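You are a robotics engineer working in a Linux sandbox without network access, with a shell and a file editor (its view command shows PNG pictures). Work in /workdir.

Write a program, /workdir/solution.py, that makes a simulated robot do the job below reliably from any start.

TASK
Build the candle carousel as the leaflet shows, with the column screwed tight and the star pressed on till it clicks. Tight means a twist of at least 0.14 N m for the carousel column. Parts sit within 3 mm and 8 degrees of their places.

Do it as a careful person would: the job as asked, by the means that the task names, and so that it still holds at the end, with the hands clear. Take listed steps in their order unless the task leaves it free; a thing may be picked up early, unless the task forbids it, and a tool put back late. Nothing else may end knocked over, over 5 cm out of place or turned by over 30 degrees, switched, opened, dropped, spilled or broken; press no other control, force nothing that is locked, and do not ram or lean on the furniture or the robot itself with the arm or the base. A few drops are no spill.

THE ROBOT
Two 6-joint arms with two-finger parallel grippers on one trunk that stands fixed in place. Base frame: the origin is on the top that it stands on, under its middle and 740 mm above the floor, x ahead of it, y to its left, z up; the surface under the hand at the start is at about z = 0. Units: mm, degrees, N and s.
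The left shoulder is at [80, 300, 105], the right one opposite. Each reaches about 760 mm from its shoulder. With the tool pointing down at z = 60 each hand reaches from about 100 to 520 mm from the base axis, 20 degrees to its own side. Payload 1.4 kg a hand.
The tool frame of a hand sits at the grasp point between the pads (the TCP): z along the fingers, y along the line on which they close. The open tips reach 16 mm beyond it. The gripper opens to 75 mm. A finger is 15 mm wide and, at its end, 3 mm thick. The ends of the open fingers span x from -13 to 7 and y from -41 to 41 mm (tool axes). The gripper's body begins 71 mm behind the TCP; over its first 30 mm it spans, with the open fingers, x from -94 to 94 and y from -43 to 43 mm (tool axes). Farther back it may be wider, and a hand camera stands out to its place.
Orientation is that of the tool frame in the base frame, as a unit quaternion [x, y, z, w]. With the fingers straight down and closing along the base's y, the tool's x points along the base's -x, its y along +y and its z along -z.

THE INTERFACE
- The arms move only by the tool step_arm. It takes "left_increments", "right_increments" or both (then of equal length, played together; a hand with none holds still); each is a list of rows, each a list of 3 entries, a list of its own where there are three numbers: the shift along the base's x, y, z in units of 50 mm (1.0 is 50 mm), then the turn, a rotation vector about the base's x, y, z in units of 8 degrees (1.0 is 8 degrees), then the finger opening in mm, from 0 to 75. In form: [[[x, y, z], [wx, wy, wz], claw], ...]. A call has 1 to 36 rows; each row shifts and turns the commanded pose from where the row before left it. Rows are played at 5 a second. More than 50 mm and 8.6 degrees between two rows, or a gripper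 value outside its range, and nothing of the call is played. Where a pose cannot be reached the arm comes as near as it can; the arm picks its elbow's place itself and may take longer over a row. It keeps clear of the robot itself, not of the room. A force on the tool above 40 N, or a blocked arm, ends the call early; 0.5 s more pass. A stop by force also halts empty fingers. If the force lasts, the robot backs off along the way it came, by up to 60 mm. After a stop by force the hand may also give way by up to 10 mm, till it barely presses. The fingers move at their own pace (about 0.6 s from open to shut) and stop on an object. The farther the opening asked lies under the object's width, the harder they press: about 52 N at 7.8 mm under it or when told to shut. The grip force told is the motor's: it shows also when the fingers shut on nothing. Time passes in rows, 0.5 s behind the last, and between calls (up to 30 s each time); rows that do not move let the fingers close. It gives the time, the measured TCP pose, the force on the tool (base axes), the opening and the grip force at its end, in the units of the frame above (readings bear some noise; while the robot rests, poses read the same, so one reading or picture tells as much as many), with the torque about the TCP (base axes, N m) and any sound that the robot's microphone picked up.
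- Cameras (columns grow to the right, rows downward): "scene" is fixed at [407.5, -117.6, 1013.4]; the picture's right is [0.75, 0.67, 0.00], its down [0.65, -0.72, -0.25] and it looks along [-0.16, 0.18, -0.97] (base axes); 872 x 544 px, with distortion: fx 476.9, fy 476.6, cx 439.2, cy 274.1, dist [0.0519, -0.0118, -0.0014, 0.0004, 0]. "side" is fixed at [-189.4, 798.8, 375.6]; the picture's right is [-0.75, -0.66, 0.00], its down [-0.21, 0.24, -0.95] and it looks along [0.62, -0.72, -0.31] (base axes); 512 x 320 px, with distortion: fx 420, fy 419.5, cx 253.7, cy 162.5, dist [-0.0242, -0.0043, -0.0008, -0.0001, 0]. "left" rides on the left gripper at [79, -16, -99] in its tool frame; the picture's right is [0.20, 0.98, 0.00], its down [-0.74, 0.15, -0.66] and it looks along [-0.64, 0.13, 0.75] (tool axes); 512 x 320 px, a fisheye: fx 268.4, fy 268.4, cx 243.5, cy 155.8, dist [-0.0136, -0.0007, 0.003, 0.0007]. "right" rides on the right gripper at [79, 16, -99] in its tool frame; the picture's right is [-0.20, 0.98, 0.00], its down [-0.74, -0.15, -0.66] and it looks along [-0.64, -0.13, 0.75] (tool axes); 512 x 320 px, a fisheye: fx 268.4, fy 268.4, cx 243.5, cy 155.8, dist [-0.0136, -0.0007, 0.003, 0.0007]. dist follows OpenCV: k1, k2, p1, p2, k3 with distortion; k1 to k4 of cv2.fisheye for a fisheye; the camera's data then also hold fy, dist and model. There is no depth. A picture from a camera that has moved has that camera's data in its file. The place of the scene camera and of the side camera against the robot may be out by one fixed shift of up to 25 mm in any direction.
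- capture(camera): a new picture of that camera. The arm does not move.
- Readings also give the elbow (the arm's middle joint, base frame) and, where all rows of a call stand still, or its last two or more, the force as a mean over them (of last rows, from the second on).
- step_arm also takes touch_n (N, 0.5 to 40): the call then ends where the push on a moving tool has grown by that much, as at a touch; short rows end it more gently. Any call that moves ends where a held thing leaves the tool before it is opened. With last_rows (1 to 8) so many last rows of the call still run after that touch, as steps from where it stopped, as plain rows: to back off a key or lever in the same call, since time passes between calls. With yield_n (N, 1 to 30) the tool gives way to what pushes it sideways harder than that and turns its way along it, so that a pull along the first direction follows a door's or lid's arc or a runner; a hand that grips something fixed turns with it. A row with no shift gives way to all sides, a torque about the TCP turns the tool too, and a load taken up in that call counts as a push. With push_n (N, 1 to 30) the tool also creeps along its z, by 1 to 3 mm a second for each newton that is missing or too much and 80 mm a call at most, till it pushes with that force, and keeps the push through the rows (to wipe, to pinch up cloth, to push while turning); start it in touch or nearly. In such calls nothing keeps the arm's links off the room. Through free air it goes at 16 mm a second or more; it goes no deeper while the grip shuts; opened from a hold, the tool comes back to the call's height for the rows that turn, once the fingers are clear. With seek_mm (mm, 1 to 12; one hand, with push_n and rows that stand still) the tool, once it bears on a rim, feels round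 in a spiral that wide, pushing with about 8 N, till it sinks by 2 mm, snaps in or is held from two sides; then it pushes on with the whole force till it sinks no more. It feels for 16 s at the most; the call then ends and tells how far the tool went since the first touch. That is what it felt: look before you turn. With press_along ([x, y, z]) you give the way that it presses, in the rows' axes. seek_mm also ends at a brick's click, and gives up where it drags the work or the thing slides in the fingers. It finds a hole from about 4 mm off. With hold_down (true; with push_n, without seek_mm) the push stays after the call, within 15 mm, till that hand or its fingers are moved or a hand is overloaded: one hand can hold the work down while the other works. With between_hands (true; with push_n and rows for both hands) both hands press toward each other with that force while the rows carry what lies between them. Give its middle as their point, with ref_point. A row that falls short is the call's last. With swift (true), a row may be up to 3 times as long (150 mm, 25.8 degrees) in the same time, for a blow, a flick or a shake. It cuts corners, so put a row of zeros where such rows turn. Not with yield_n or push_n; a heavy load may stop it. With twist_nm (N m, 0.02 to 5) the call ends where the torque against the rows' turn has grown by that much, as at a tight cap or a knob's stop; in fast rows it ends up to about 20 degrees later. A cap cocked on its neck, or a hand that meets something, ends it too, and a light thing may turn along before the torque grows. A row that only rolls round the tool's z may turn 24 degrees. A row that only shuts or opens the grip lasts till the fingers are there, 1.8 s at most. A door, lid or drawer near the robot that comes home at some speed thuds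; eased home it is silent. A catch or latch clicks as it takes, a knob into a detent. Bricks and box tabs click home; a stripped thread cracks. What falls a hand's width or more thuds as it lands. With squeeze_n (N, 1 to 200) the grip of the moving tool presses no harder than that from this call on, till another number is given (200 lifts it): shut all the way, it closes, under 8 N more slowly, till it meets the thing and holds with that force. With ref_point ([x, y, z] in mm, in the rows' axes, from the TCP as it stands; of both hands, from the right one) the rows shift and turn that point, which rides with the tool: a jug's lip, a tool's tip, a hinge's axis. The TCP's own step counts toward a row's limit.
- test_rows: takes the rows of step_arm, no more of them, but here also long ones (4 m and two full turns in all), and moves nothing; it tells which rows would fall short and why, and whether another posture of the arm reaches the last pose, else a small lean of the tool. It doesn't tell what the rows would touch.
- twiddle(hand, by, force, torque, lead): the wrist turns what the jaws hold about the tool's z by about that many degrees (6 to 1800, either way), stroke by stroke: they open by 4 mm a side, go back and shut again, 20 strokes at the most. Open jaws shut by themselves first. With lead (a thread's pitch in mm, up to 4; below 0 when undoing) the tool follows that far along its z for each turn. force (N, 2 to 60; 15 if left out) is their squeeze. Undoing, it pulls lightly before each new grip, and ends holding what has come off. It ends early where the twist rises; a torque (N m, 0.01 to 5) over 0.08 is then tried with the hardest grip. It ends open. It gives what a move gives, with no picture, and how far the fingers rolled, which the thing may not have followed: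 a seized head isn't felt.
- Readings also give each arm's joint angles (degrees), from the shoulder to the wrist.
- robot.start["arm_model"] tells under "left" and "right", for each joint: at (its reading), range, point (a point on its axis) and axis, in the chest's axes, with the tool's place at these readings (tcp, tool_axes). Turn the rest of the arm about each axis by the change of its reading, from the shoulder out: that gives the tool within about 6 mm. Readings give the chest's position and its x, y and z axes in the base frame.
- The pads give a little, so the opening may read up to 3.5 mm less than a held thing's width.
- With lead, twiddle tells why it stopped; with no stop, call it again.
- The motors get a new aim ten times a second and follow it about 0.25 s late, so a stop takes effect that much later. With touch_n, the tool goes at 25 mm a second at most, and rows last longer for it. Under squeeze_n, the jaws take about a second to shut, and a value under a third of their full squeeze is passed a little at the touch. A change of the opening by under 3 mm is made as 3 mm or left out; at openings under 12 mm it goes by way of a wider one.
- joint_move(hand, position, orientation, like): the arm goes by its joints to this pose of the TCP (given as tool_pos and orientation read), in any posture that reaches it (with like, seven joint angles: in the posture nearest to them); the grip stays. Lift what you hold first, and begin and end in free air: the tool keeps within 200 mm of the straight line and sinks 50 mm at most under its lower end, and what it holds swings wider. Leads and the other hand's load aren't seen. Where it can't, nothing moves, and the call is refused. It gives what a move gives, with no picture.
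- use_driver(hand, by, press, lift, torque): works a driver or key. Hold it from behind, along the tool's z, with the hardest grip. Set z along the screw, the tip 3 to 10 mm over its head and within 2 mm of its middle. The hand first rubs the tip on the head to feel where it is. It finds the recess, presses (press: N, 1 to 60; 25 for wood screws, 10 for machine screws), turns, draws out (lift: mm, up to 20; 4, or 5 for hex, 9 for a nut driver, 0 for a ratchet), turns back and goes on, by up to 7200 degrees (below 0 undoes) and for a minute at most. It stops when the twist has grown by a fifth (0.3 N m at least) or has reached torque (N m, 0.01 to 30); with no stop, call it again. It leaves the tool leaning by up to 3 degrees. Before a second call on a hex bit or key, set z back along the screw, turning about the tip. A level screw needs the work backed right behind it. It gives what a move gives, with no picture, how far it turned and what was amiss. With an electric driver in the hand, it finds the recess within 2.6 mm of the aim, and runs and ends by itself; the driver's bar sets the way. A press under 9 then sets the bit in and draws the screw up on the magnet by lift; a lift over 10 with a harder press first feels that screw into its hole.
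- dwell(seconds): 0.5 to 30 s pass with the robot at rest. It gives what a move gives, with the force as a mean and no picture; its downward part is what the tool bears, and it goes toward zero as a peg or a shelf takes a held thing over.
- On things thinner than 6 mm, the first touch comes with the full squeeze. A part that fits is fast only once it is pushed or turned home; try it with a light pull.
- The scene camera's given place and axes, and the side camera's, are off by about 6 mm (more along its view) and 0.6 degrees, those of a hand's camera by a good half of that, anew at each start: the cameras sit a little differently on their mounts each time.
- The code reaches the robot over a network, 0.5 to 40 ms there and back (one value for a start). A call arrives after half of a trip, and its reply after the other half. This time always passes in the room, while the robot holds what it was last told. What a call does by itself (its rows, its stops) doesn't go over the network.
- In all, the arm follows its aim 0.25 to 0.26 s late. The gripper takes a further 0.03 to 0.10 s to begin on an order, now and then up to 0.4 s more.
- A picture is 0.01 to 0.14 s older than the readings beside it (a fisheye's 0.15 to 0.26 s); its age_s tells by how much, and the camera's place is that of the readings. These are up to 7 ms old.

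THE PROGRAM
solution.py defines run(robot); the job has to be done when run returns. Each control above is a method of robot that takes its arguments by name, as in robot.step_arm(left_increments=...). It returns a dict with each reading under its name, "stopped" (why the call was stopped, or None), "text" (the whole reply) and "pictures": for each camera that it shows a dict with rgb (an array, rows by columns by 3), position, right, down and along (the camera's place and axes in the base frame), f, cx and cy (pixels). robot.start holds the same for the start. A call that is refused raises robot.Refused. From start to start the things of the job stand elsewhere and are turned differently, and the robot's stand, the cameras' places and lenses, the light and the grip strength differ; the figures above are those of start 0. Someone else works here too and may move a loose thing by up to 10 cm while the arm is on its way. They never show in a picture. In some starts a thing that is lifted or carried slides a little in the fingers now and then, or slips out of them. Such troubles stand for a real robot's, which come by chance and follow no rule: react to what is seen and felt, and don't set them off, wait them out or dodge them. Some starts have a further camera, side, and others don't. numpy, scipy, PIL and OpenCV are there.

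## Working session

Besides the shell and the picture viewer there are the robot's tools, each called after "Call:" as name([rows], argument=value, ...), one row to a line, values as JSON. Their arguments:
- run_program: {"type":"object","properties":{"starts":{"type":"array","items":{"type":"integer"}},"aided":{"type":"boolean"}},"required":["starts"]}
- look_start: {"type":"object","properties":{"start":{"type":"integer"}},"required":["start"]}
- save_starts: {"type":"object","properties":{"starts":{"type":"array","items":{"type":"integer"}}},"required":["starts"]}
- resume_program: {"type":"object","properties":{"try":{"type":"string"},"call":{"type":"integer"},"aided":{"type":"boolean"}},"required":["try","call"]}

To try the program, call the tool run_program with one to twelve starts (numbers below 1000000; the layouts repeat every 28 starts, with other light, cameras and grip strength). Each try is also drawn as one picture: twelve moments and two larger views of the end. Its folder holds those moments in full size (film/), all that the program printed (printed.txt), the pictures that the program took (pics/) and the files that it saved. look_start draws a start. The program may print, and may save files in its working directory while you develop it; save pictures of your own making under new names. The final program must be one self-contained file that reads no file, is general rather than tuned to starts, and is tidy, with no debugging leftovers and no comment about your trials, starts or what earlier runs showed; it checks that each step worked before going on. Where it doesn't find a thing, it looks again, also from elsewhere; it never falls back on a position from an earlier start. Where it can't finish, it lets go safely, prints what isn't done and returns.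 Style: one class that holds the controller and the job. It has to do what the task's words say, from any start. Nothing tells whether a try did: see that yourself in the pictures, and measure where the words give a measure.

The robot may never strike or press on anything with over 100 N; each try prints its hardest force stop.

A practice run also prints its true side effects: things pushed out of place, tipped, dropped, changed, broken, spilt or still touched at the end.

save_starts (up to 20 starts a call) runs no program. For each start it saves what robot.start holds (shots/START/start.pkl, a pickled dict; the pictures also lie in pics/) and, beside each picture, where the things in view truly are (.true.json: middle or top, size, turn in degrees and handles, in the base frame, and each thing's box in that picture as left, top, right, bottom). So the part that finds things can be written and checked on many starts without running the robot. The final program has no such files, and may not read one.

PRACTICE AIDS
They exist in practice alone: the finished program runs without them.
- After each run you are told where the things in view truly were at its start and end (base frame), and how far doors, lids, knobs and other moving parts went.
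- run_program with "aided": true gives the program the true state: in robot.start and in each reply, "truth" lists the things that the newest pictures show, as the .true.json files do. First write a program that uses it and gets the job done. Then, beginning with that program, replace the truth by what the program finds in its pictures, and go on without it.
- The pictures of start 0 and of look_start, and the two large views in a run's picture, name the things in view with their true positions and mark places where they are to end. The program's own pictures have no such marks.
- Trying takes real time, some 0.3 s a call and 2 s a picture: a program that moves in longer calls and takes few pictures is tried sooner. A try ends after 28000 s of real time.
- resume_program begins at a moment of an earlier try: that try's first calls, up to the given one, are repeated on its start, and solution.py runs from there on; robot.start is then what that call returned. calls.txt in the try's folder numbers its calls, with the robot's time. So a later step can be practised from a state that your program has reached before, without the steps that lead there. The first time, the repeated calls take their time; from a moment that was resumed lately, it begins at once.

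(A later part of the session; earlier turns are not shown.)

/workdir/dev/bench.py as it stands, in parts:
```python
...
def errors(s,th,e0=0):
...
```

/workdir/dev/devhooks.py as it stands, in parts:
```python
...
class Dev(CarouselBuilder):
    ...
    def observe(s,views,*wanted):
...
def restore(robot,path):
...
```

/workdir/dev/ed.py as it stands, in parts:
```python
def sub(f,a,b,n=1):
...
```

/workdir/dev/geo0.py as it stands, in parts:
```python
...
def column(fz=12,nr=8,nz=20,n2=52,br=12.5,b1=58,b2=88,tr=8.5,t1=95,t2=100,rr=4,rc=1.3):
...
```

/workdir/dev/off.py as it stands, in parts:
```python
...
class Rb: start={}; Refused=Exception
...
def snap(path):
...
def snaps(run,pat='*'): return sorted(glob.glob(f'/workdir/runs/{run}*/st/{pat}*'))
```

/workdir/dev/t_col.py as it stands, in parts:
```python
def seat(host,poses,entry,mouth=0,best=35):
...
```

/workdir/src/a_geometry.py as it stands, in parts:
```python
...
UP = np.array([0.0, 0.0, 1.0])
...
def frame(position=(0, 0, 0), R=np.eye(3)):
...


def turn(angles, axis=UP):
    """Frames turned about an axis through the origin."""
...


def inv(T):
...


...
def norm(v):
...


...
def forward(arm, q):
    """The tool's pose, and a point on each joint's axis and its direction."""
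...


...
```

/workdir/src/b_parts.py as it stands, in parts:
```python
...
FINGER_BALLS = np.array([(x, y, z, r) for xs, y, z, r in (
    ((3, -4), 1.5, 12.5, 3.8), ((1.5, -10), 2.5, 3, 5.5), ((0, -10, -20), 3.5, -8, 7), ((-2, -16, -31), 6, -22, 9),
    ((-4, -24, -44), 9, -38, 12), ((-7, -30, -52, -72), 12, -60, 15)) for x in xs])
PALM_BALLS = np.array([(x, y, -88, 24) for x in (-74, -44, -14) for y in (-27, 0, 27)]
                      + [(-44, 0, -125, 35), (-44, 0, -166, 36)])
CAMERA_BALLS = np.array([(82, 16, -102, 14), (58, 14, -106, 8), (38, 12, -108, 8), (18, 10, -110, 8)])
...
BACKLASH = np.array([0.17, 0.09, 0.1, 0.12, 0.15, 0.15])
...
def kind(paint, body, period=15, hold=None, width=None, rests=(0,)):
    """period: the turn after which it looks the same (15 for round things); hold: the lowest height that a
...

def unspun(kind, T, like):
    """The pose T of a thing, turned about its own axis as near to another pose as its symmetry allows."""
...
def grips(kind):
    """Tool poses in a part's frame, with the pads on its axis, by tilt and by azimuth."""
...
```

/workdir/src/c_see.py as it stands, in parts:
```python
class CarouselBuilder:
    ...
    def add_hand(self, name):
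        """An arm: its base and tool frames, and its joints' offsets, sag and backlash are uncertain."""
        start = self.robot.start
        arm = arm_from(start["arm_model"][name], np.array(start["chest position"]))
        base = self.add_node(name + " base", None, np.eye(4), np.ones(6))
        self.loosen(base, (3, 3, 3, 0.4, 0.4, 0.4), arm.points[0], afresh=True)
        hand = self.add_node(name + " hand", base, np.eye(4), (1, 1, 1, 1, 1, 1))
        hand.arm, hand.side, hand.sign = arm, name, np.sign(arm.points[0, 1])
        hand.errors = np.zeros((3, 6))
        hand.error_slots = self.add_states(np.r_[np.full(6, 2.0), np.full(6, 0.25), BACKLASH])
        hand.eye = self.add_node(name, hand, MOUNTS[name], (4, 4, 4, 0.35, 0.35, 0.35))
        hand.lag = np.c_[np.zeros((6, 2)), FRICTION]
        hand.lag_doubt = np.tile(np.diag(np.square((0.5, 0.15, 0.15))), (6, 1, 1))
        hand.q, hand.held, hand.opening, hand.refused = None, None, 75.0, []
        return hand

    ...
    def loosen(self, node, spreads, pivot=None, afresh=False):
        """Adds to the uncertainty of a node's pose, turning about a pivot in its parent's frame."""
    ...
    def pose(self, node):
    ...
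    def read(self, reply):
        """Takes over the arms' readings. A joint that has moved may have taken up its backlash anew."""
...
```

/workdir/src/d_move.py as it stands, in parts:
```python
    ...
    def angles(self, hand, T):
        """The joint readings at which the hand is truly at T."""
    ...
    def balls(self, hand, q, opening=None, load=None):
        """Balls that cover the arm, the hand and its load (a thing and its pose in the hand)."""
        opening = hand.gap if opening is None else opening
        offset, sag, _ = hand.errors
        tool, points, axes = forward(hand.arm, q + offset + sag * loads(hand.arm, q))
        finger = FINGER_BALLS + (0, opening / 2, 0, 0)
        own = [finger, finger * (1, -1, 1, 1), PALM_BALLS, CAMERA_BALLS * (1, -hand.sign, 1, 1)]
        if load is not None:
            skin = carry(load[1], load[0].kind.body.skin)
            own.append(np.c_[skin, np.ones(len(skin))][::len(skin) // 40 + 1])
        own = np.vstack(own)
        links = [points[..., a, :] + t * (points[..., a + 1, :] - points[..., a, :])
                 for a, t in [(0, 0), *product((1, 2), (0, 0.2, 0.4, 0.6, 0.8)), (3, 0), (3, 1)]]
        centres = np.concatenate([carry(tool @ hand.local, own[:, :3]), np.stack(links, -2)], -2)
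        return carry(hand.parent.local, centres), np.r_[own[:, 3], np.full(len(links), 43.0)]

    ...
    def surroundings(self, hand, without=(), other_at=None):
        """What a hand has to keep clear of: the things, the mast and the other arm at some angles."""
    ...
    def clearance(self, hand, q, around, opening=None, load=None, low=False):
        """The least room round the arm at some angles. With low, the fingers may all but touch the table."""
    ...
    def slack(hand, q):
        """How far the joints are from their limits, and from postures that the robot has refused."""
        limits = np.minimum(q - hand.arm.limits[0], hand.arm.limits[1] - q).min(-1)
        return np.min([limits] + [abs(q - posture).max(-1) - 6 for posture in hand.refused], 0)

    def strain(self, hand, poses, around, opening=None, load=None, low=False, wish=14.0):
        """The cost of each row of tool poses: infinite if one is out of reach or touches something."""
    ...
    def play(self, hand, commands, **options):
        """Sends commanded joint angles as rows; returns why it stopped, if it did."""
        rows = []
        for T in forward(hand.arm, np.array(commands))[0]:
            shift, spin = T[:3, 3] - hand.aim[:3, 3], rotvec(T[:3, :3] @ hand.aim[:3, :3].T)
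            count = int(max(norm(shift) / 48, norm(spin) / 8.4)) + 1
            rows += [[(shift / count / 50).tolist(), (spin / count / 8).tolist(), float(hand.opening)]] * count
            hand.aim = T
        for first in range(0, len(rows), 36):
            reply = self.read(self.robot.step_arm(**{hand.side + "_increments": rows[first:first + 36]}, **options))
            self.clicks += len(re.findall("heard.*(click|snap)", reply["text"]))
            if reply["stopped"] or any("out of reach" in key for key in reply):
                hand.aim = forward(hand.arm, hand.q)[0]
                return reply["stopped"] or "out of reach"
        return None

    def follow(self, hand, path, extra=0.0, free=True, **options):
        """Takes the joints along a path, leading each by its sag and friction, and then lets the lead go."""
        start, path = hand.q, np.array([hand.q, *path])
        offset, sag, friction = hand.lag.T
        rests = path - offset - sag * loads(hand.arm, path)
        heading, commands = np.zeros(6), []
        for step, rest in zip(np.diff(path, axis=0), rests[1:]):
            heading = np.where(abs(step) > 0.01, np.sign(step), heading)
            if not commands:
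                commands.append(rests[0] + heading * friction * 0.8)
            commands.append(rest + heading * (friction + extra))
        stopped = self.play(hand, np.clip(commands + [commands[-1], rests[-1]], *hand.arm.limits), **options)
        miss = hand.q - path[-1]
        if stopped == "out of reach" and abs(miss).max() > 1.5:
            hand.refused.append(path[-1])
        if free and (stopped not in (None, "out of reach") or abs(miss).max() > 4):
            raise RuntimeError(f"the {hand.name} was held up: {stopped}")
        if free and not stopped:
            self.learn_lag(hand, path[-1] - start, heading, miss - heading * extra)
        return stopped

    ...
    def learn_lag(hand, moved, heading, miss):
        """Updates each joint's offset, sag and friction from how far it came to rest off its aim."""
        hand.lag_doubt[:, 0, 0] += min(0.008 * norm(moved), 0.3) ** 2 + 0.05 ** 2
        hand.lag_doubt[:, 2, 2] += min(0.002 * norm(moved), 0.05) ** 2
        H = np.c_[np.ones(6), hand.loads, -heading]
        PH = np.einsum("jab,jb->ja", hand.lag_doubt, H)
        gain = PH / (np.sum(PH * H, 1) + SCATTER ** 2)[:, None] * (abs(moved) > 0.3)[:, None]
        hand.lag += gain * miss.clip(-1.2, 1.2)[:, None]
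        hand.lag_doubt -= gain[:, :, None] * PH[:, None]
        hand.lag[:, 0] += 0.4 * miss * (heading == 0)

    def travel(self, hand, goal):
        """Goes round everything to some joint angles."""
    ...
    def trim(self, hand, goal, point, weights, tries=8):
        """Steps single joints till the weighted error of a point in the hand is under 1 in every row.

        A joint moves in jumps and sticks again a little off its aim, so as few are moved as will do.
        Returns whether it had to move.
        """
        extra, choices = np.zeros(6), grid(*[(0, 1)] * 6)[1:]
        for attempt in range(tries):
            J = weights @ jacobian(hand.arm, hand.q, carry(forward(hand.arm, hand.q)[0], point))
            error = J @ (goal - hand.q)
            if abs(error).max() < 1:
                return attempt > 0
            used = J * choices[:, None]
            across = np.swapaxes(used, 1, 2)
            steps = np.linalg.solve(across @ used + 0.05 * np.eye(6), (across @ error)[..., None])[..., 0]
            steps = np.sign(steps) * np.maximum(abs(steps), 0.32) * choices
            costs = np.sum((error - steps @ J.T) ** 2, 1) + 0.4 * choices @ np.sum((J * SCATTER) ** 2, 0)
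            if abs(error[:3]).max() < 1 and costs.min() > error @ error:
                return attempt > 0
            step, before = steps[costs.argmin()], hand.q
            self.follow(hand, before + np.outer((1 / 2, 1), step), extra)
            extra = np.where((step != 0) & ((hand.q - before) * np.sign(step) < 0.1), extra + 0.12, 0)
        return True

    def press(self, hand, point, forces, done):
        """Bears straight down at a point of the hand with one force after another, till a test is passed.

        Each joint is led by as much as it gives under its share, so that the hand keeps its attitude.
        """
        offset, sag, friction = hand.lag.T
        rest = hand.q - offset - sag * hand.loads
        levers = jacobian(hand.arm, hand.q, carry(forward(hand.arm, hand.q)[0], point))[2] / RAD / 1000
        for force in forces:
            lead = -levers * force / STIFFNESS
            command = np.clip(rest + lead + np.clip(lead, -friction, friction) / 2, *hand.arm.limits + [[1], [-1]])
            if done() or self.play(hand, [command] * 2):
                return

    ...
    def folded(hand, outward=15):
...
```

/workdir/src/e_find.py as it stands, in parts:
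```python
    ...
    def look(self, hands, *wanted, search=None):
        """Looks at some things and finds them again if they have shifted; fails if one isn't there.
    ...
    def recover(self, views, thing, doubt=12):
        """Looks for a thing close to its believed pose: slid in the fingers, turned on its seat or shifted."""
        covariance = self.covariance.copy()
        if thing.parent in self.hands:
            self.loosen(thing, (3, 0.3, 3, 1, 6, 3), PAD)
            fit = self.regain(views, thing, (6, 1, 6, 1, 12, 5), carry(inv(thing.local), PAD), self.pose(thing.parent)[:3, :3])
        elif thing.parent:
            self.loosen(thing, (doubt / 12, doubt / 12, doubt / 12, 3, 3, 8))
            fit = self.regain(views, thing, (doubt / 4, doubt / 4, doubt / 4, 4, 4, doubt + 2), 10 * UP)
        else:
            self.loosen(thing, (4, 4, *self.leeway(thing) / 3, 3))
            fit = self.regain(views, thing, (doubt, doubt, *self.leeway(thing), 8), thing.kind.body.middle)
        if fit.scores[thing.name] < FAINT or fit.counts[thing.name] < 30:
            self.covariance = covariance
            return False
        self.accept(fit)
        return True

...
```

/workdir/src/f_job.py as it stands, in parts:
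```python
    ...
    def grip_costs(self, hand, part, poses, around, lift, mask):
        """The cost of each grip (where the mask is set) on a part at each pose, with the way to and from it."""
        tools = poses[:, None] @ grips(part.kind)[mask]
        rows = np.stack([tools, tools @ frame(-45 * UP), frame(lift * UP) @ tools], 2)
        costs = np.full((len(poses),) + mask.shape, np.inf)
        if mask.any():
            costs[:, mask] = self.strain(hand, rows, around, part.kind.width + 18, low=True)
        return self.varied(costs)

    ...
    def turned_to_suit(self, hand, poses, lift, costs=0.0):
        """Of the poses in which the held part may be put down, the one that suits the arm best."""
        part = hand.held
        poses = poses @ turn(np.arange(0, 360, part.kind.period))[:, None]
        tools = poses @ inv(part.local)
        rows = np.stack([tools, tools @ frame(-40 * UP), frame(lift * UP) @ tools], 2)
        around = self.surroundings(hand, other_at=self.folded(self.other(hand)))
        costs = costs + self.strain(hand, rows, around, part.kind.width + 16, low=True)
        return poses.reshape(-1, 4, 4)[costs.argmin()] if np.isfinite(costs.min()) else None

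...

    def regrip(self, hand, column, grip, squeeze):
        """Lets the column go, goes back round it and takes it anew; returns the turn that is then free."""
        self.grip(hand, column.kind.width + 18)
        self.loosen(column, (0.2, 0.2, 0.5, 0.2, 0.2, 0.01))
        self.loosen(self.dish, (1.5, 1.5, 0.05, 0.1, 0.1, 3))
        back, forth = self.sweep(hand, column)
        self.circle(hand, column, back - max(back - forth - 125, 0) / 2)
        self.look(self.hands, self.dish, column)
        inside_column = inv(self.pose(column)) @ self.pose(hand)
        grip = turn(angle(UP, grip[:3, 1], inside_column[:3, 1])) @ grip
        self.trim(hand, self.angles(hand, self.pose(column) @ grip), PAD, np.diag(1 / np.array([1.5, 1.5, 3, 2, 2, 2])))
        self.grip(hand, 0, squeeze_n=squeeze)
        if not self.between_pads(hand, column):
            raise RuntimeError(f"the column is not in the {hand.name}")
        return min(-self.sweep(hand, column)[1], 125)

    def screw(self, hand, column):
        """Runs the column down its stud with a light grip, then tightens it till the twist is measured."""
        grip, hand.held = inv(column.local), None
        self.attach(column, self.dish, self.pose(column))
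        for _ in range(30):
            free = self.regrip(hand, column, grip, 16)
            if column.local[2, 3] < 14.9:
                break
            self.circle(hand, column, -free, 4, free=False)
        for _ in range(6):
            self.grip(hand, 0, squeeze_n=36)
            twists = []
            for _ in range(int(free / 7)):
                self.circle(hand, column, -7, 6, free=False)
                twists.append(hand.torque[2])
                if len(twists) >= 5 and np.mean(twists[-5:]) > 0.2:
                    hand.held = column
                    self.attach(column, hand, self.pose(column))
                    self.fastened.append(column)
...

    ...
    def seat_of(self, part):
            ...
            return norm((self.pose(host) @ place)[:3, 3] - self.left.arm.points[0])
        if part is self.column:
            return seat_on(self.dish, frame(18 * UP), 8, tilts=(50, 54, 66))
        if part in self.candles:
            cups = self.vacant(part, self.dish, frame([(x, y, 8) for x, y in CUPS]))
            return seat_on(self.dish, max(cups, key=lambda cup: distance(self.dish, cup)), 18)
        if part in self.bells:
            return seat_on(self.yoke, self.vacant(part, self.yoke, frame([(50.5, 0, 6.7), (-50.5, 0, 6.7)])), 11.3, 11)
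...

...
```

View /workdir/tmp/a.png

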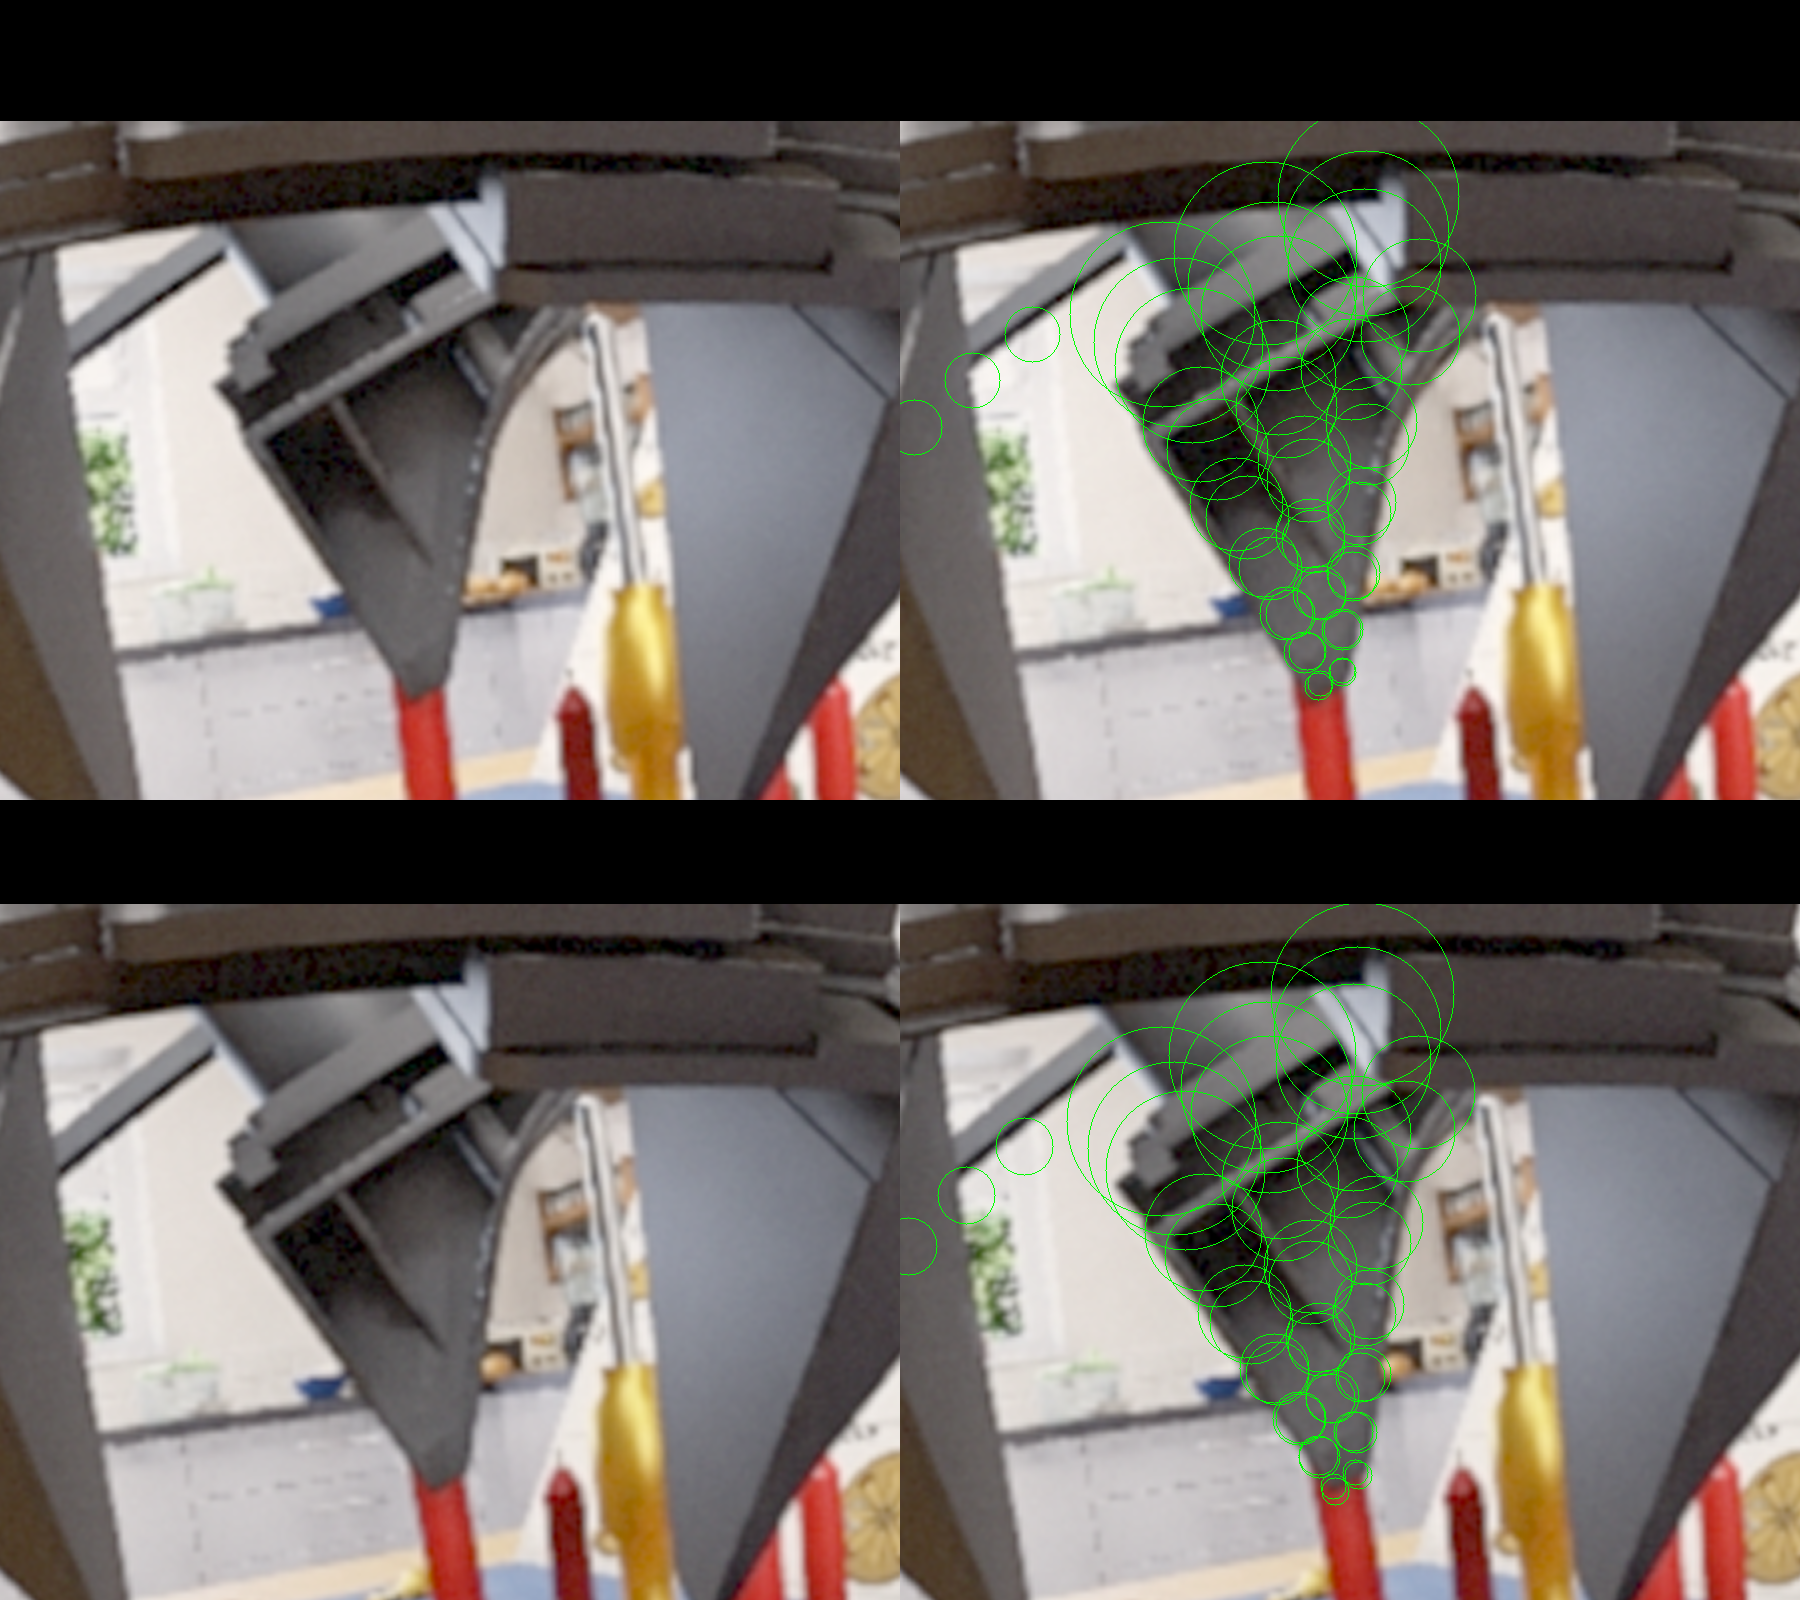

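```bash
cd /workdir && cat dev/ed.py; grep -h " trim " runs/032*/log.txt runs/033*/log.txt | python -c "
import sys,re,numpy as np
out=[]
for l in sys.stdin:
    m=re.search(r'-> \[(.*)\] (\d+)',l)
    if m: out.append((max(abs(float(x)) for x in m.group(1).split()),int(m.group(2))))
o=np.array(out); print(len(o), np.bincount(o[:,1].astype(int))); print(sorted(o[o[:,0]>1.2].tolist()))"
```

```text
def sub(f,a,b,n=1):
    import glob
    f=glob.glob('/workdir/src/'+f+'_*.py')[0] if len(f)==1 else f
    s=open(f).read(); assert s.count(a)>=1,(f,a); assert n==0 or s.count(a)==1,(f,a,'many'); open(f,'w').write(s.replace(a,b))
279 [  0 136  74  21  14  11   4   5   4   2   8]
[[1.3, 3.0], [1.4, 8.0], [2.5, 8.0], [3.3, 10.0], [3.5, 8.0], [3.9, 10.0], [4.3, 10.0], [4.8, 8.0], [4.8, 10.0], [6.5, 10.0], [7.4, 10.0], [9.9, 10.0]]
```

```bash
cd /workdir && grep " trim " runs/032*/log.txt runs/033*/log.txt | grep -E "\] (7|8|9|10)$" | cut -c6-150
```

```text
032_start0/log.txt:  73    77    trim [ 2.8  8.  -1.4  1.3 -0.9 -0. ] -> [-0.1  0.5  0.1  0.4 -0.6 -0. ] 9
032_start11/log.txt: 271   118    trim [ 3.5 -3.6 -4.  -0.9 -0.6  0. ] -> [ 0.7  0.4  0.7  0.3  0.  -0.1] 7
032_start11/log.txt: 342   144    trim [ 0.4  1.6 -2.3 -0.2  0.   0.2] -> [ 0.3 -0.3 -1.4 -0.2 -0.5 -0.3] 8
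032_start11/log.txt: 515   180    trim [ 0.2  1.6 -0.2 -0.2 -0.4  0. ] -> [ 0.5 -0.6 -0.1 -0.5 -0.2 -0.3] 7
032_start24/log.txt: 318   137    trim [ 7.9 -3.  -3.4 -0.  -0.5 -0. ] -> [ 3.9 -1.7 -0.2 -0.2 -1.5 -0.1] 10
032_start24/log.txt: 330   138    trim [ 5.1 -3.2 -0.2 -0.2 -1.5 -0. ] -> [-1.2 -3.3  0.3 -0.2 -0.6  0.8] 10
032_start24/log.txt: 354   142    trim [ 8.3 -7.   1.3 -1.2 -2.1  0. ] -> [ 0.6 -0.3 -0.1 -0.3 -0.   0.6] 7
032_start24/log.txt: 366   143    trim [ 0.8 -1.1 -0.  -0.4 -0.1  0. ] -> [ 1.7  4.3 -0.6 -0.1 -0.4 -0.3] 10
032_start24/log.txt: 377   144    trim [ 3.7  8.4 -0.8  0.2 -0.4 -0. ] -> [-0.1  0.1 -0.9 -0.3 -0.2  0.4] 9
032_start24/log.txt: 389   145    trim [ 1.1  2.2 -1.  -0.2 -0.2  0. ] -> [-4.  -9.9  0.2 -1.5 -0.1 -0.6] 10
032_start24/log.txt: 401   146    trim [ -6.7 -14.    0.2  -1.7   0.1   0. ] -> [ 0.2 -0.4  0.1  0.2 -0.5  0.7] 10
032_start24/log.txt: 431   156    trim [ 1.8  0.1 -2.9  0.2  0.   0.3] -> [ 0.5  0.7 -1.   0.1  0.2 -0. ] 7
032_start24/log.txt: 506   175    trim [-1.3  6.1 -7.2  0.1 -0.9 -0. ] -> [-0.7  0.3 -0.5 -0.6  0.1 -0.2] 7
033_start22/log.txt: 140    46    trim [-8.4 -2.1 -2.5 -1.1  2.1  0.2] -> [-2.7 -3.5 -0.3 -0.7  1.   0.2] 8
033_start22/log.txt: 154    47    trim [-5.2  9.4  4.3 -0.   1.3  0.1] -> [-4.1 -4.8 -1.3 -1.2  1.4  0.4] 8
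033_start22/log.txt: 168    49    trim [-4.9  8.7  4.6  1.9  2.6  0.4] -> [-2.5 -2.5  0.4 -0.6  1.1  0.5] 8
033_start5/log.txt: 343    69    trim [ 9.1 -8.  -5.4 -0.7 -0.6 -0. ] -> [-4.8  3.7 -2.6  0.3  1.2 -0.5] 10
033_start5/log.txt: 355    69    trim [-4.7  3.  -3.4  0.3  1.5  0. ] -> [-7.4  6.5 -2.4  1.1  1.6  0. ] 10
033_start5/log.txt: 367    71    trim [-6.1  7.7 -2.8  1.2  1.9  0. ] -> [-6.   6.5 -1.8  0.9  1.3 -0.2] 10
```

```bash
cd /workdir && cp -r src tmp/src_033 && python - <<'E'
exec(open('dev/ed.py').read())
sub('b',"((-7, -30, -52, -72), 12, -60, 15)) for x in xs])","((-7, -30, -52, -72), 12, -60, 15), ((-87,), 12, -65, 13)) for x in xs])")
sub('b',"""                      + [(-44, 0, -125, 35), (-44, 0, -166, 36)])""","""                      + [(x, y, -74, 12) for x in (-85, -3) for y in (-18, 0, 18)]
                      + [(-44, 0, -125, 35), (-44, 0, -166, 36)])""")
sub('c',"np.r_[np.full(6, 2.0), np.full(6, 0.25), BACKLASH]","np.r_[np.repeat((1.4, 2.8), 3), np.full(6, 0.25), BACKLASH]")
sub('d','''        """Balls that cover the arm, the hand and its load (a thing and its pose in the hand)."""''','''        """Balls that cover the arm, the hand at one or more openings, and its load (a thing and its pose in the hand)."""''')
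sub('d',"""        finger = FINGER_BALLS + (0, opening / 2, 0, 0)
        own = [finger, finger * (1, -1, 1, 1), PALM_BALLS, CAMERA_BALLS * (1, -hand.sign, 1, 1)]
""","""        finger = np.vstack([FINGER_BALLS + (0, gap / 2, 0, 0) for gap in np.atleast_1d(opening)])
        own = [finger, finger * (1, -1, 1, 1), PALM_BALLS, CAMERA_BALLS * (1, -hand.sign, 1, 1)]
""")
sub('d','''        """How far the joints are from their limits, and from postures that the robot has refused."""
        limits = np.minimum(q - hand.arm.limits[0], hand.arm.limits[1] - q).min(-1)
        return np.min([limits] + [abs(q - posture).max(-1) - 6 for posture in hand.refused], 0)
''','''        """How far the joints are from their limits, and from postures that the arm could not take.

        The wrist bends down less far when it is also bent to a side.
        """
        limits = np.minimum(q - hand.arm.limits[0], hand.arm.limits[1] - q).min(-1)
        wrist = 93 - np.minimum(abs(q[..., 4] - 90) / 5, 7) - q[..., 3] - hand.errors[0, 3]
        return np.min([limits, wrist] + [abs(q - posture).max(-1) - 6 for posture in hand.refused], 0)
''')
sub('d',"""        stopped = self.play(hand, np.clip(commands + [commands[-1], rests[-1]], *hand.arm.limits), **options)
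        miss = hand.q - path[-1]
        if stopped == "out of reach" and abs(miss).max() > 1.5:
            hand.refused.append(path[-1])
""","""        stopped = self.play(hand, commands + [commands[-1], rests[-1]], **options)
        miss = hand.q - path[-1]
        if stopped == "out of reach" and abs(miss).max() > 1.5:
            hand.refused.append(hand.q)
""")
sub('d',"for T in forward(hand.arm, np.array(commands))[0]:","for T in forward(hand.arm, np.clip(commands, *hand.arm.limits + [[0.5], [-0.5]]))[0]:")
sub('d',"""            command = np.clip(rest + lead + np.clip(lead, -friction, friction) / 2, *hand.arm.limits + [[1], [-1]])
            if done() or self.play(hand, [command] * 2):""","""            if done() or self.play(hand, [rest + lead + np.clip(lead, -friction, friction) / 2] * 2):""")
sub('d',"""        hand.lag[:, 0] += 0.4 * miss * (heading == 0)
""","""        hand.lag[:, 0] += 0.4 * miss * (heading == 0)
        hand.lag = hand.lag.clip((-1.6, -0.3, 0.1), (1.6, 0.3, 1.6))
""")
sub('d',"""extra + 0.12, 0)
        return True
""","""extra + 0.12, 0)
        if abs(J @ (goal - hand.q)).max() > 2.2:
            hand.refused.append(goal)
            raise RuntimeError(f"something is in the way of the {hand.name}")
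        return True
""")
sub('e',"""        elif thing.parent:
            self.loosen(thing, (doubt / 12,""","""        elif thing is self.column and thing.parent:
            return self.recover(views, self.dish, doubt) and not self.observe(views, thing)
        elif thing.parent:
            self.loosen(thing, (doubt / 12,""")
sub('f',"self.strain(hand, rows, around, part.kind.width + 18, low=True)\n        return self.varied","self.strain(hand, rows, around, (part.kind.width, part.kind.width + 18), low=True)\n        return self.varied")
sub('f',"self.strain(hand, rows, around, part.kind.width + 16, low=True)","self.strain(hand, rows, around, (part.kind.width, part.kind.width + 16), low=True)")
E
python - <<'E'
import re,glob,numpy as np
B=[];F=[]
for f in glob.glob('/workdir/runs/03[23]_*/moves.txt'):
    if 'start22' in f or '033_start5' in f: continue
    for l in open(f):
        m=re.search(r' b \[(.*?)\] f \[(.*?)\]',l); B.append([float(x) for x in m.group(1).split()]); F.append([float(x) for x in m.group(2).split()])
print(np.percentile(B,[0.1,1,50,99,99.9],axis=0).round(2)); print(np.percentile(F,[0.1,1,50,99,99.9],axis=0).round(2))
E
cat > tmp/q6.py <<'E'
exec(open('/workdir/dev/off.py').read())
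for run in ('032_start0','032_start11','033_start24','033_start9','033_start3'):
    s,kw=restore(Rb(),sorted(glob.glob(f'/workdir/runs/{run}/st/*observe*'))[-1])
    for h in s.hands: print(run,h.side,h.lag[:,0],h.lag[:,1])
E
python tmp/q6.py
```

```text
[[-1.95 -1.57 -1.57 -1.7  -3.53 -1.7 ]
 [-1.41 -1.25 -1.45 -1.22 -1.43 -1.31]
 [ 0.01  0.03  0.01  0.14 -0.02  0.  ]
 [ 1.02  0.86  1.69  2.7   1.27  0.89]
 [ 1.31  1.11  2.01  3.46  1.82  1.47]]
[[-0.32  0.22 -0.03  0.35 -0.3  -0.11]
 [-0.2   0.34  0.11  0.45 -0.02  0.05]
 [ 0.43  0.71  0.61  0.71  0.54  0.44]
 [ 2.13  1.22  0.98  1.54  1.55  0.68]
 [ 2.32  1.23  1.09  1.67  1.77  0.74]]
032_start0 left [-0.16  0.65 -1.07  0.18  0.25 -0.21] [ 0.    0.    0.09 -0.04 -0.05 -0.  ]
032_start0 right [ 0.12  0.04  2.15 -0.34  0.84 -0.53] [ 0.    0.07 -0.15  0.12 -0.14 -0.  ]
032_start11 left [-0.23  0.64 -0.73 -0.02 -0.27 -0.37] [ 0.   -0.02  0.1  -0.03  0.03 -0.  ]
032_start11 right [-0.    0.08 -0.32 -0.09 -0.02 -0.18] [ 0.    0.04  0.07 -0.09  0.01  0.  ]
033_start24 left [-0.6   0.62 -1.15  0.33 -0.22 -0.19] [ 0.   -0.01  0.07  0.    0.07  0.  ]
033_start24 right [ 0.3   0.25 -0.74  0.41  0.32  0.25] [ 0.    0.03  0.05  0.09 -0.1   0.  ]
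033_start9 left [ 0.   -0.04  0.52  0.26 -0.09 -0.11] [ 0.   -0.01 -0.06  0.2   0.04  0.  ]
033_start9 right [ 0.07 -0.34 -0.05  0.05  0.1   0.05] [ 0.    0.05 -0.01  0.11 -0.07 -0.  ]
033_start3 left [-0.24 -0.84  1.38 -0.56 -0.25 -0.05] [ 0.    0.05 -0.08 -0.03  0.03 -0.  ]
033_start3 right [-0.08  0.04 -0.06  0.05 -0.01 -0.13] [0.   0.02 0.01 0.08 0.06 0.  ]
```

```bash
cd /workdir && python - <<'E'
exec(open('dev/ed.py').read())
sub('d',"""        hand.lag = hand.lag.clip((-1.6, -0.3, 0.1), (1.6, 0.3, 1.6))
""","""        bias = hand.lag[:, 0] + hand.lag[:, 1] * hand.loads
        hand.lag[:, 0] += bias.clip(-1.8, 1.8) - bias
        hand.lag[:, 2] = hand.lag[:, 2].clip(0.1, 1.5)
""")
sub('d',"hand.refused.append(hand.q)","hand.refused += [hand.q, path[-1]]")
sub('f',"""        self.look(self.hands, self.dish, column)
        inside_column""","""        self.look(self.hands, self.dish, column, search=self.dish)
        inside_column""")
sub('f',"""        self.loosen(column, (0.2, 0.2, 0.5, 0.2, 0.2, 0.01))
""","""        self.centre(column)
""")
sub('f',"""    def regrip(self, hand, column, grip, squeeze):""",'''    def centre(self, column):
        """The thread keeps the column upright in the middle of the dish; only its height is open."""
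        column.local = frame(column.local[2, 3] * UP)
        self.loosen(column, (0.2, 0.2, 0.7, 0.2, 0.2, 0.01), afresh=True)

    def regrip(self, hand, column, grip, squeeze):''')
sub('f',"""        grip, hand.held = inv(column.local), None
""","""        grip, hand.held = min(grips(column.kind)[:, 0], key=lambda T: norm(T[2, :3] - column.local[:3, 2])), None
""")
sub('f',"""        if part is self.column:
            part.local = unspun(part.kind, part.local, np.eye(4))
            seat.poses[0, 2, 3] = part.local[2, 3]
        self.loosen(part, (1, 1, 1.5, 1, 1, 3 * (part.kind.period > 15) + 0.01), afresh=True)
""","""        if part is self.column:
            self.centre(part)
            seat.poses[0] = part.local
        else:
            self.loosen(part, (1, 1, 1.5, 1, 1, 3 * (part.kind.period > 15) + 0.01), afresh=True)
""")
sub('f',"tilts=(50, 54, 66))","tilts=(50, 60, 66))")
E
awk '/CHECKPOINT star_0/{f=1} f' runs/033_start9/log.txt | cut -c1-180 | head -50; cat dev/plans.py
```

```text
 631   140  CHECKPOINT star_0 call 631
 631   140  > mount star
 631   140   > find star
 635   141    look mat:0.80/214 candle:0.00/6 wheel:0.39/93 star:0.32/124 collar:0.37/9 sur 3
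 635   142    hunt star left False [0.41 0.25 0.23 0.24 0.2 ] [318. 316.  15.] yaw 89 tilt 98 TRUE ([326.0, 312.0, 15.0], 89.0, 100)
 636   143    look mat:0.77/214 candle:0.04/6 star:0.32/124 collar:0.38/9 sur 1
 636   144    hunt star left True [0.46 0.44 0.23 0.29 0.25] [321. 316.  15.] yaw 89 tilt 99 TRUE ([326.0, 312.0, 15.0], 89.0, 100)
 636   144   plan star left tilt 82 stop None
 636   144   > pick left hand star
 639   145    recover star True [0.51 0.52 0.53 0.29] 151 moved [-0.8 -0.6 -4.6] [-1.3  0.   0.2]
 639   145    look star:0.51/151 sur 5
 641   145    look star:0.51/163 candle 2:0.32/46 sur 3
 644   145    trim [ 1.2 -0.1 -2.9 -0.1 -0.2  0. ] -> [-0.2  0.4 -0.8 -0.2 -0.   0.2] 2
 645   145    look star:0.44/184 candle 2:0.28/36 column:0.20/11 sur 5
 646   145    grip star gap 17.4 pad in part [-0.   0.3  1.9]
 646   145   > lift left hand
 648   145    look star:0.49/80 sur 2
 648   145   > come_over left hand
 648   145    !! RuntimeError('the star sits badly in the left hand') 
 648   145  > back_off
 648   145  > mount star
 648   145   > come_over left hand
 648   145    !! RuntimeError('the star sits badly in the left hand') 
 648   145  > back_off
 648   145   > put_down left hand
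 650   146    look star:0.45/80 sur 2
 652   146    > release left hand
 655   146    look star:0.56/151 sur 3
 655   146  > mount star
 655   146   > find star
 658   146    look mat:0.77/190 wheel:0.23/42 sur 3
 658   149    hunt star left True [0.58 0.29 0.31 0.18 0.57] [292. 349.  15.] yaw 173 tilt 96 TRUE ([300.0, 346.0, 15.0], 173.0, 100)
 658   150   plan star left tilt 82 stop None
 658   150   > pick left hand star
 661   150    recover star True [0.52 0.52 0.51 0.51] 152 moved [ 0.8 -0.2 -0.3] [-1.2 -0.2 -0.8]
 661   150    look star:0.53/152 sur 2
 663   150    look star:0.51/159 sur 1
 665   150    trim [ 1.4 -0.9 -2.1 -0.   0.  -0. ] -> [-0.1  0.4  0.2 -0.   0.   0.1] 1
 666   151    look star:0.43/183 sur 1
 667   151    grip star gap 17.4 pad in part [-0.   0.   1.2]
 667   151   > lift left hand
 669   151    look star:0.51/78 sur 2
 669   151   > come_over left hand
 669   151    !! RuntimeError('the star sits badly in the left hand') 
 669   151  > back_off
 669   151  > mount star
 669   151   > come_over left hand
 669   151    !! RuntimeError('the star sits badly in the left hand') 
 669   151  > back_off
 669   151   > put_down left hand
exec(open('/workdir/dev/bench.py').read().split("def scene_case")[0])
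def one(st):
    start=pickle.load(open(f'/workdir/shots/{st}/start.pkl','rb')); start['truth']=truth_of(st)
    s=Dev(Record(start=start,Refused=Exception)); s.f=open('/dev/null','w'); s.seed(); out=[]
    for h in s.hands: h.q=s.folded(h)
    s.candles.sort(key=lambda c:s.pose(c)[1,3])
    for p in [s.column,*s.candles,s.yoke,*s.bells,s.collar,s.wheel,s.star,s.star]:
        if p is s.star and p.parent: p.kind=KINDS['star by its faces']
        seat=p.seat=s.seat_of(p); t=p.name[:3]+':'
        try:
            for _ in range(4):
                h,g,stop=s.plan(p,seat); t+=f"{h.side[0]}{round(np.degrees(np.arccos(-g[2,2]))*np.sign(-g[2,0]))}"+('>' if stop is not None else '')
                if stop is None: break
                s.attach(p,None,stop)
            if s.cost>7: t+=f'({s.cost:.0f})'
        except RuntimeError as e: t+='FAIL'
        s.attach(p,seat.host,s.pose(seat.host)@seat.poses[0])
        if p is s.column: p.local=frame(14.3*UP)
        out.append(t)
    return f'{st} '+' '.join(out)
import inspect
src=open('/workdir/src/f_job.py').read(); i=src.index('    def plan('); j=src.index('    def stops(')
exec('class X:\n'+src[i:j].replace('        if np.isinf(costs.min()):','        self.cost=costs.min()\n        if np.isinf(costs.min()):')); CarouselBuilder.plan=X.plan
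if __name__=='__main__':
    from multiprocessing import Pool
    with Pool(2) as p:
        for r in p.imap(one,[int(a) for a in sys.argv[1:]] or range(28)): print(r,flush=True)
```

```bash
cd /workdir && cat > tmp/q7.py <<'E'
exec(open('/workdir/dev/off.py').read())
s,v,t=snap(snaps('033_start9','0648*observe')[0]); h=s.left; part=s.star; seat=part.seat
print(s.pose(s.dish)[:3,3], part.local)
poses=s.pose(seat.host)@seat.poses@turn(np.arange(0,360,180))[:,None]
tools=poses@inv(part.local); around=s.surroundings(h,other_at=s.folded(s.right))
for T in tools.reshape(-1,4,4):
    q=s.angles(h,np.array([T,T@frame(-40*UP),frame(seat.above*UP)@T]))
    print(q[0].round(),q[1].round(),s.slack(h,q).round(1),s.clearance(h,q,around,34,low=True).round())
E
python tmp/q7.py; timeout 500 python dev/plans.py
```

```text
[283.81 148.67   8.16] [[-0.    0.14 -0.99  1.83]
 [ 1.    0.01  0.    0.  ]
 [ 0.01 -0.99 -0.14 12.6 ]
 [ 0.    0.    0.    1.  ]]
[ 69. -48. 150.   4. 151.  18.] [ 84. -49. 144.  26. 165.  35.] [4.4 9.7 8.8] [ 6. 21. 15.]
[ 55. -60. 154.   4. 124.   8.] [ 70. -68. 152.  17. 138.  12.] [0.4 2.4 4.9] [ 6. 20. 15.]
[ 74. -31. 137.  27. 169.  47.] [ 86. -14. 121.  89. 172. 111.] [ 9.2 -5.2  9.2] [ 6. 15. 16.]
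[ 32. -64. 154.   5.  86.   2.] [ 29. -75. 152.  19.  83.   1.] [-0.4  1.6  4.2] [ 6. 23. 15.]
[ 74.   1. 112. 100. 171. 127.] [ 83.   8. 108. 121. 163. 153.] [-16.  -37.5 -20.1] [ 6.  1. 16.]
[  25.   63.  -89.  167.   74. -176.] [  23.   71.  -89.  174.   76. -176.] [-91.4 -91.5 -91.4] [ -7. -26. -22.]
[  31.   71.  -89.  175.   83. -177.] [  30.   72.  -89.  174.   84. -177.] [-91.5 -91.5 -91.4] [-37. -39. -34.]
[  19.   54.   46.  159.   65. -174.] [  17.   71.  -89.  175.   67. -174.] [-73.8 -91.4 -78.9] [ 6. -6. 16.]
[ 36.  71. -89. 175.  93. 181.] [ 36.  72. -89. 174.  93. 181.] [-91.5 -91.5 -91.4] [-41. -41. -40.]
[  14.   46.   60.  152.   56. -172.] [  11.   58.   36.  164.   59. -173.] [-68.5 -79.9 -72.9] [ 6. 17. 16.]
0 col:r50 can:r42 can:l10 can:l10 can:l28 yok:l35 bel:l28 bel:r28 col:l28 whe:r42 sta:FAIL sta:r58
1 col:l50 can:r42 can:l10 can:r42 can:l28 yok:l35 bel:r28 bel:r28 col:l35 whe:r35 sta:FAIL sta:r50
2 col:r50 can:r42 can:l10 can:l10 can:l28 yok:l35 bel:r28 bel:l28 col:l35 whe:r42 sta:FAIL sta:r50
3 col:l58 can:r42 can:l20 can:r35 can:l28 yok:l50>l35 bel:r20 bel:r0>r28 col:r42 whe:r28 sta:FAIL sta:r50
4 col:l50 can:r42 can:r35 can:l10 can:l28 yok:l35 bel:l28 bel:r28 col:l35 whe:r35 sta:FAIL sta:l50
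5 col:r50 can:r50 can:l10 can:l28 can:l28 yok:l35 bel:r28 bel:l42 col:l35 whe:l35 sta:FAIL sta:r50
6 col:l50 can:r42 can:r35 can:l10 can:l28 yok:l35 bel:r28 bel:r20 col:r42 whe:r28 sta:FAIL sta:l58
7 col:l50 can:r42 can:r28 can:l10 can:r42 yok:l35 bel:r20 bel:l35 col:l28 whe:r28 sta:FAIL sta:r58
8 col:l50 can:r42 can:l10 can:r35 can:r42 yok:l35 bel:r20 bel:l35 col:r50 whe:r28 sta:FAIL sta:r50
9 col:r50 can:r58 can:l10 can:l10 can:l35 yok:l35 bel:l42 bel:l28 col:l35 whe:l35 sta:FAIL sta:r50
10 col:l50 can:r42 can:r35 can:l10 can:r50 yok:l35 bel:r20 bel:l50 col:r42 whe:r28 sta:FAIL sta:r50
11 col:r50 can:r42 can:l10 can:l20 can:l28 yok:r90>l58 bel:l35 bel:r28 col:l28 whe:l50 sta:FAIL sta:r50
12 col:r50 can:r42 can:l10 can:l10 can:l28 yok:l28 bel:l28 bel:l42 col:l28 whe:l35 sta:FAIL sta:r50
13 col:r50 can:r42 can:l10 can:l10 can:l28 yok:l35 bel:r28 bel:l28 col:l28 whe:r42 sta:FAIL sta:r50
14 col:l50 can:r42 can:r35 can:l10 can:l28 yok:l35 bel:l28 bel:l35 col:l35 whe:r35 sta:FAIL sta:r50
15 col:r50 can:r50 can:l10 can:l28 can:l28 yok:l35 bel:l28 bel:l42 col:l35 whe:r42 sta:FAIL sta:r50
16 col:r50 can:r42 can:l10 can:l28 can:l28 yok:l35 bel:l28 bel:l42 col:l35 whe:l42 sta:FAIL sta:r50
17 col:l50 can:r42 can:r35 can:l10 can:l28 yok:r28 bel:r20 bel:r28 col:l35 whe:r35 sta:FAIL sta:l50
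18 col:l50 can:r42 can:l10 can:r42 can:l28 yok:l35 bel:r28 bel:r35 col:l35 whe:r35 sta:FAIL sta:r50
19 col:r50 can:l10 can:l10 can:l10 can:l28 yok:l28 bel:l28 bel:l28 col:l35 whe:l28 sta:FAIL sta:r58
20 col:r50 can:r50 can:l10 can:l10 can:l28 yok:l28 bel:l35 bel:r28 col:l28 whe:l42 sta:FAIL sta:r50
21 col:l50 can:r42 can:r35 can:l10 can:l28 yok:l35 bel:l35 bel:r28 col:l35 whe:r35 sta:FAIL sta:r50
22 col:r50 can:r42 can:l10 can:l10 can:l28 yok:l35 bel:l42 bel:l50 col:l35 whe:l35 sta:FAIL sta:r50
23 col:l50 can:r42 can:r35 can:l10 can:l28 yok:l35 bel:r20 bel:r20 col:l35 whe:r35 sta:FAIL sta:r50
24 col:r50 can:r42 can:l10 can:l28 can:l28 yok:l35 bel:l35 bel:l28 col:l28 whe:l50 sta:FAIL sta:r50
25 col:r50 can:r58 can:l10 can:l10 can:l35 yok:l35 bel:l42 bel:l28 col:l35 whe:l35 sta:FAIL sta:r50
26 col:r50 can:r42 can:r50 can:l10 can:l28 yok:r35 bel:l42 bel:l28 col:l28 whe:r42 sta:FAIL sta:r58
27 col:l50 can:r42 can:r35 can:l10 can:l28 yok:l35 bel:r28 bel:r28 col:l28 whe:r35 sta:FAIL sta:r50
```

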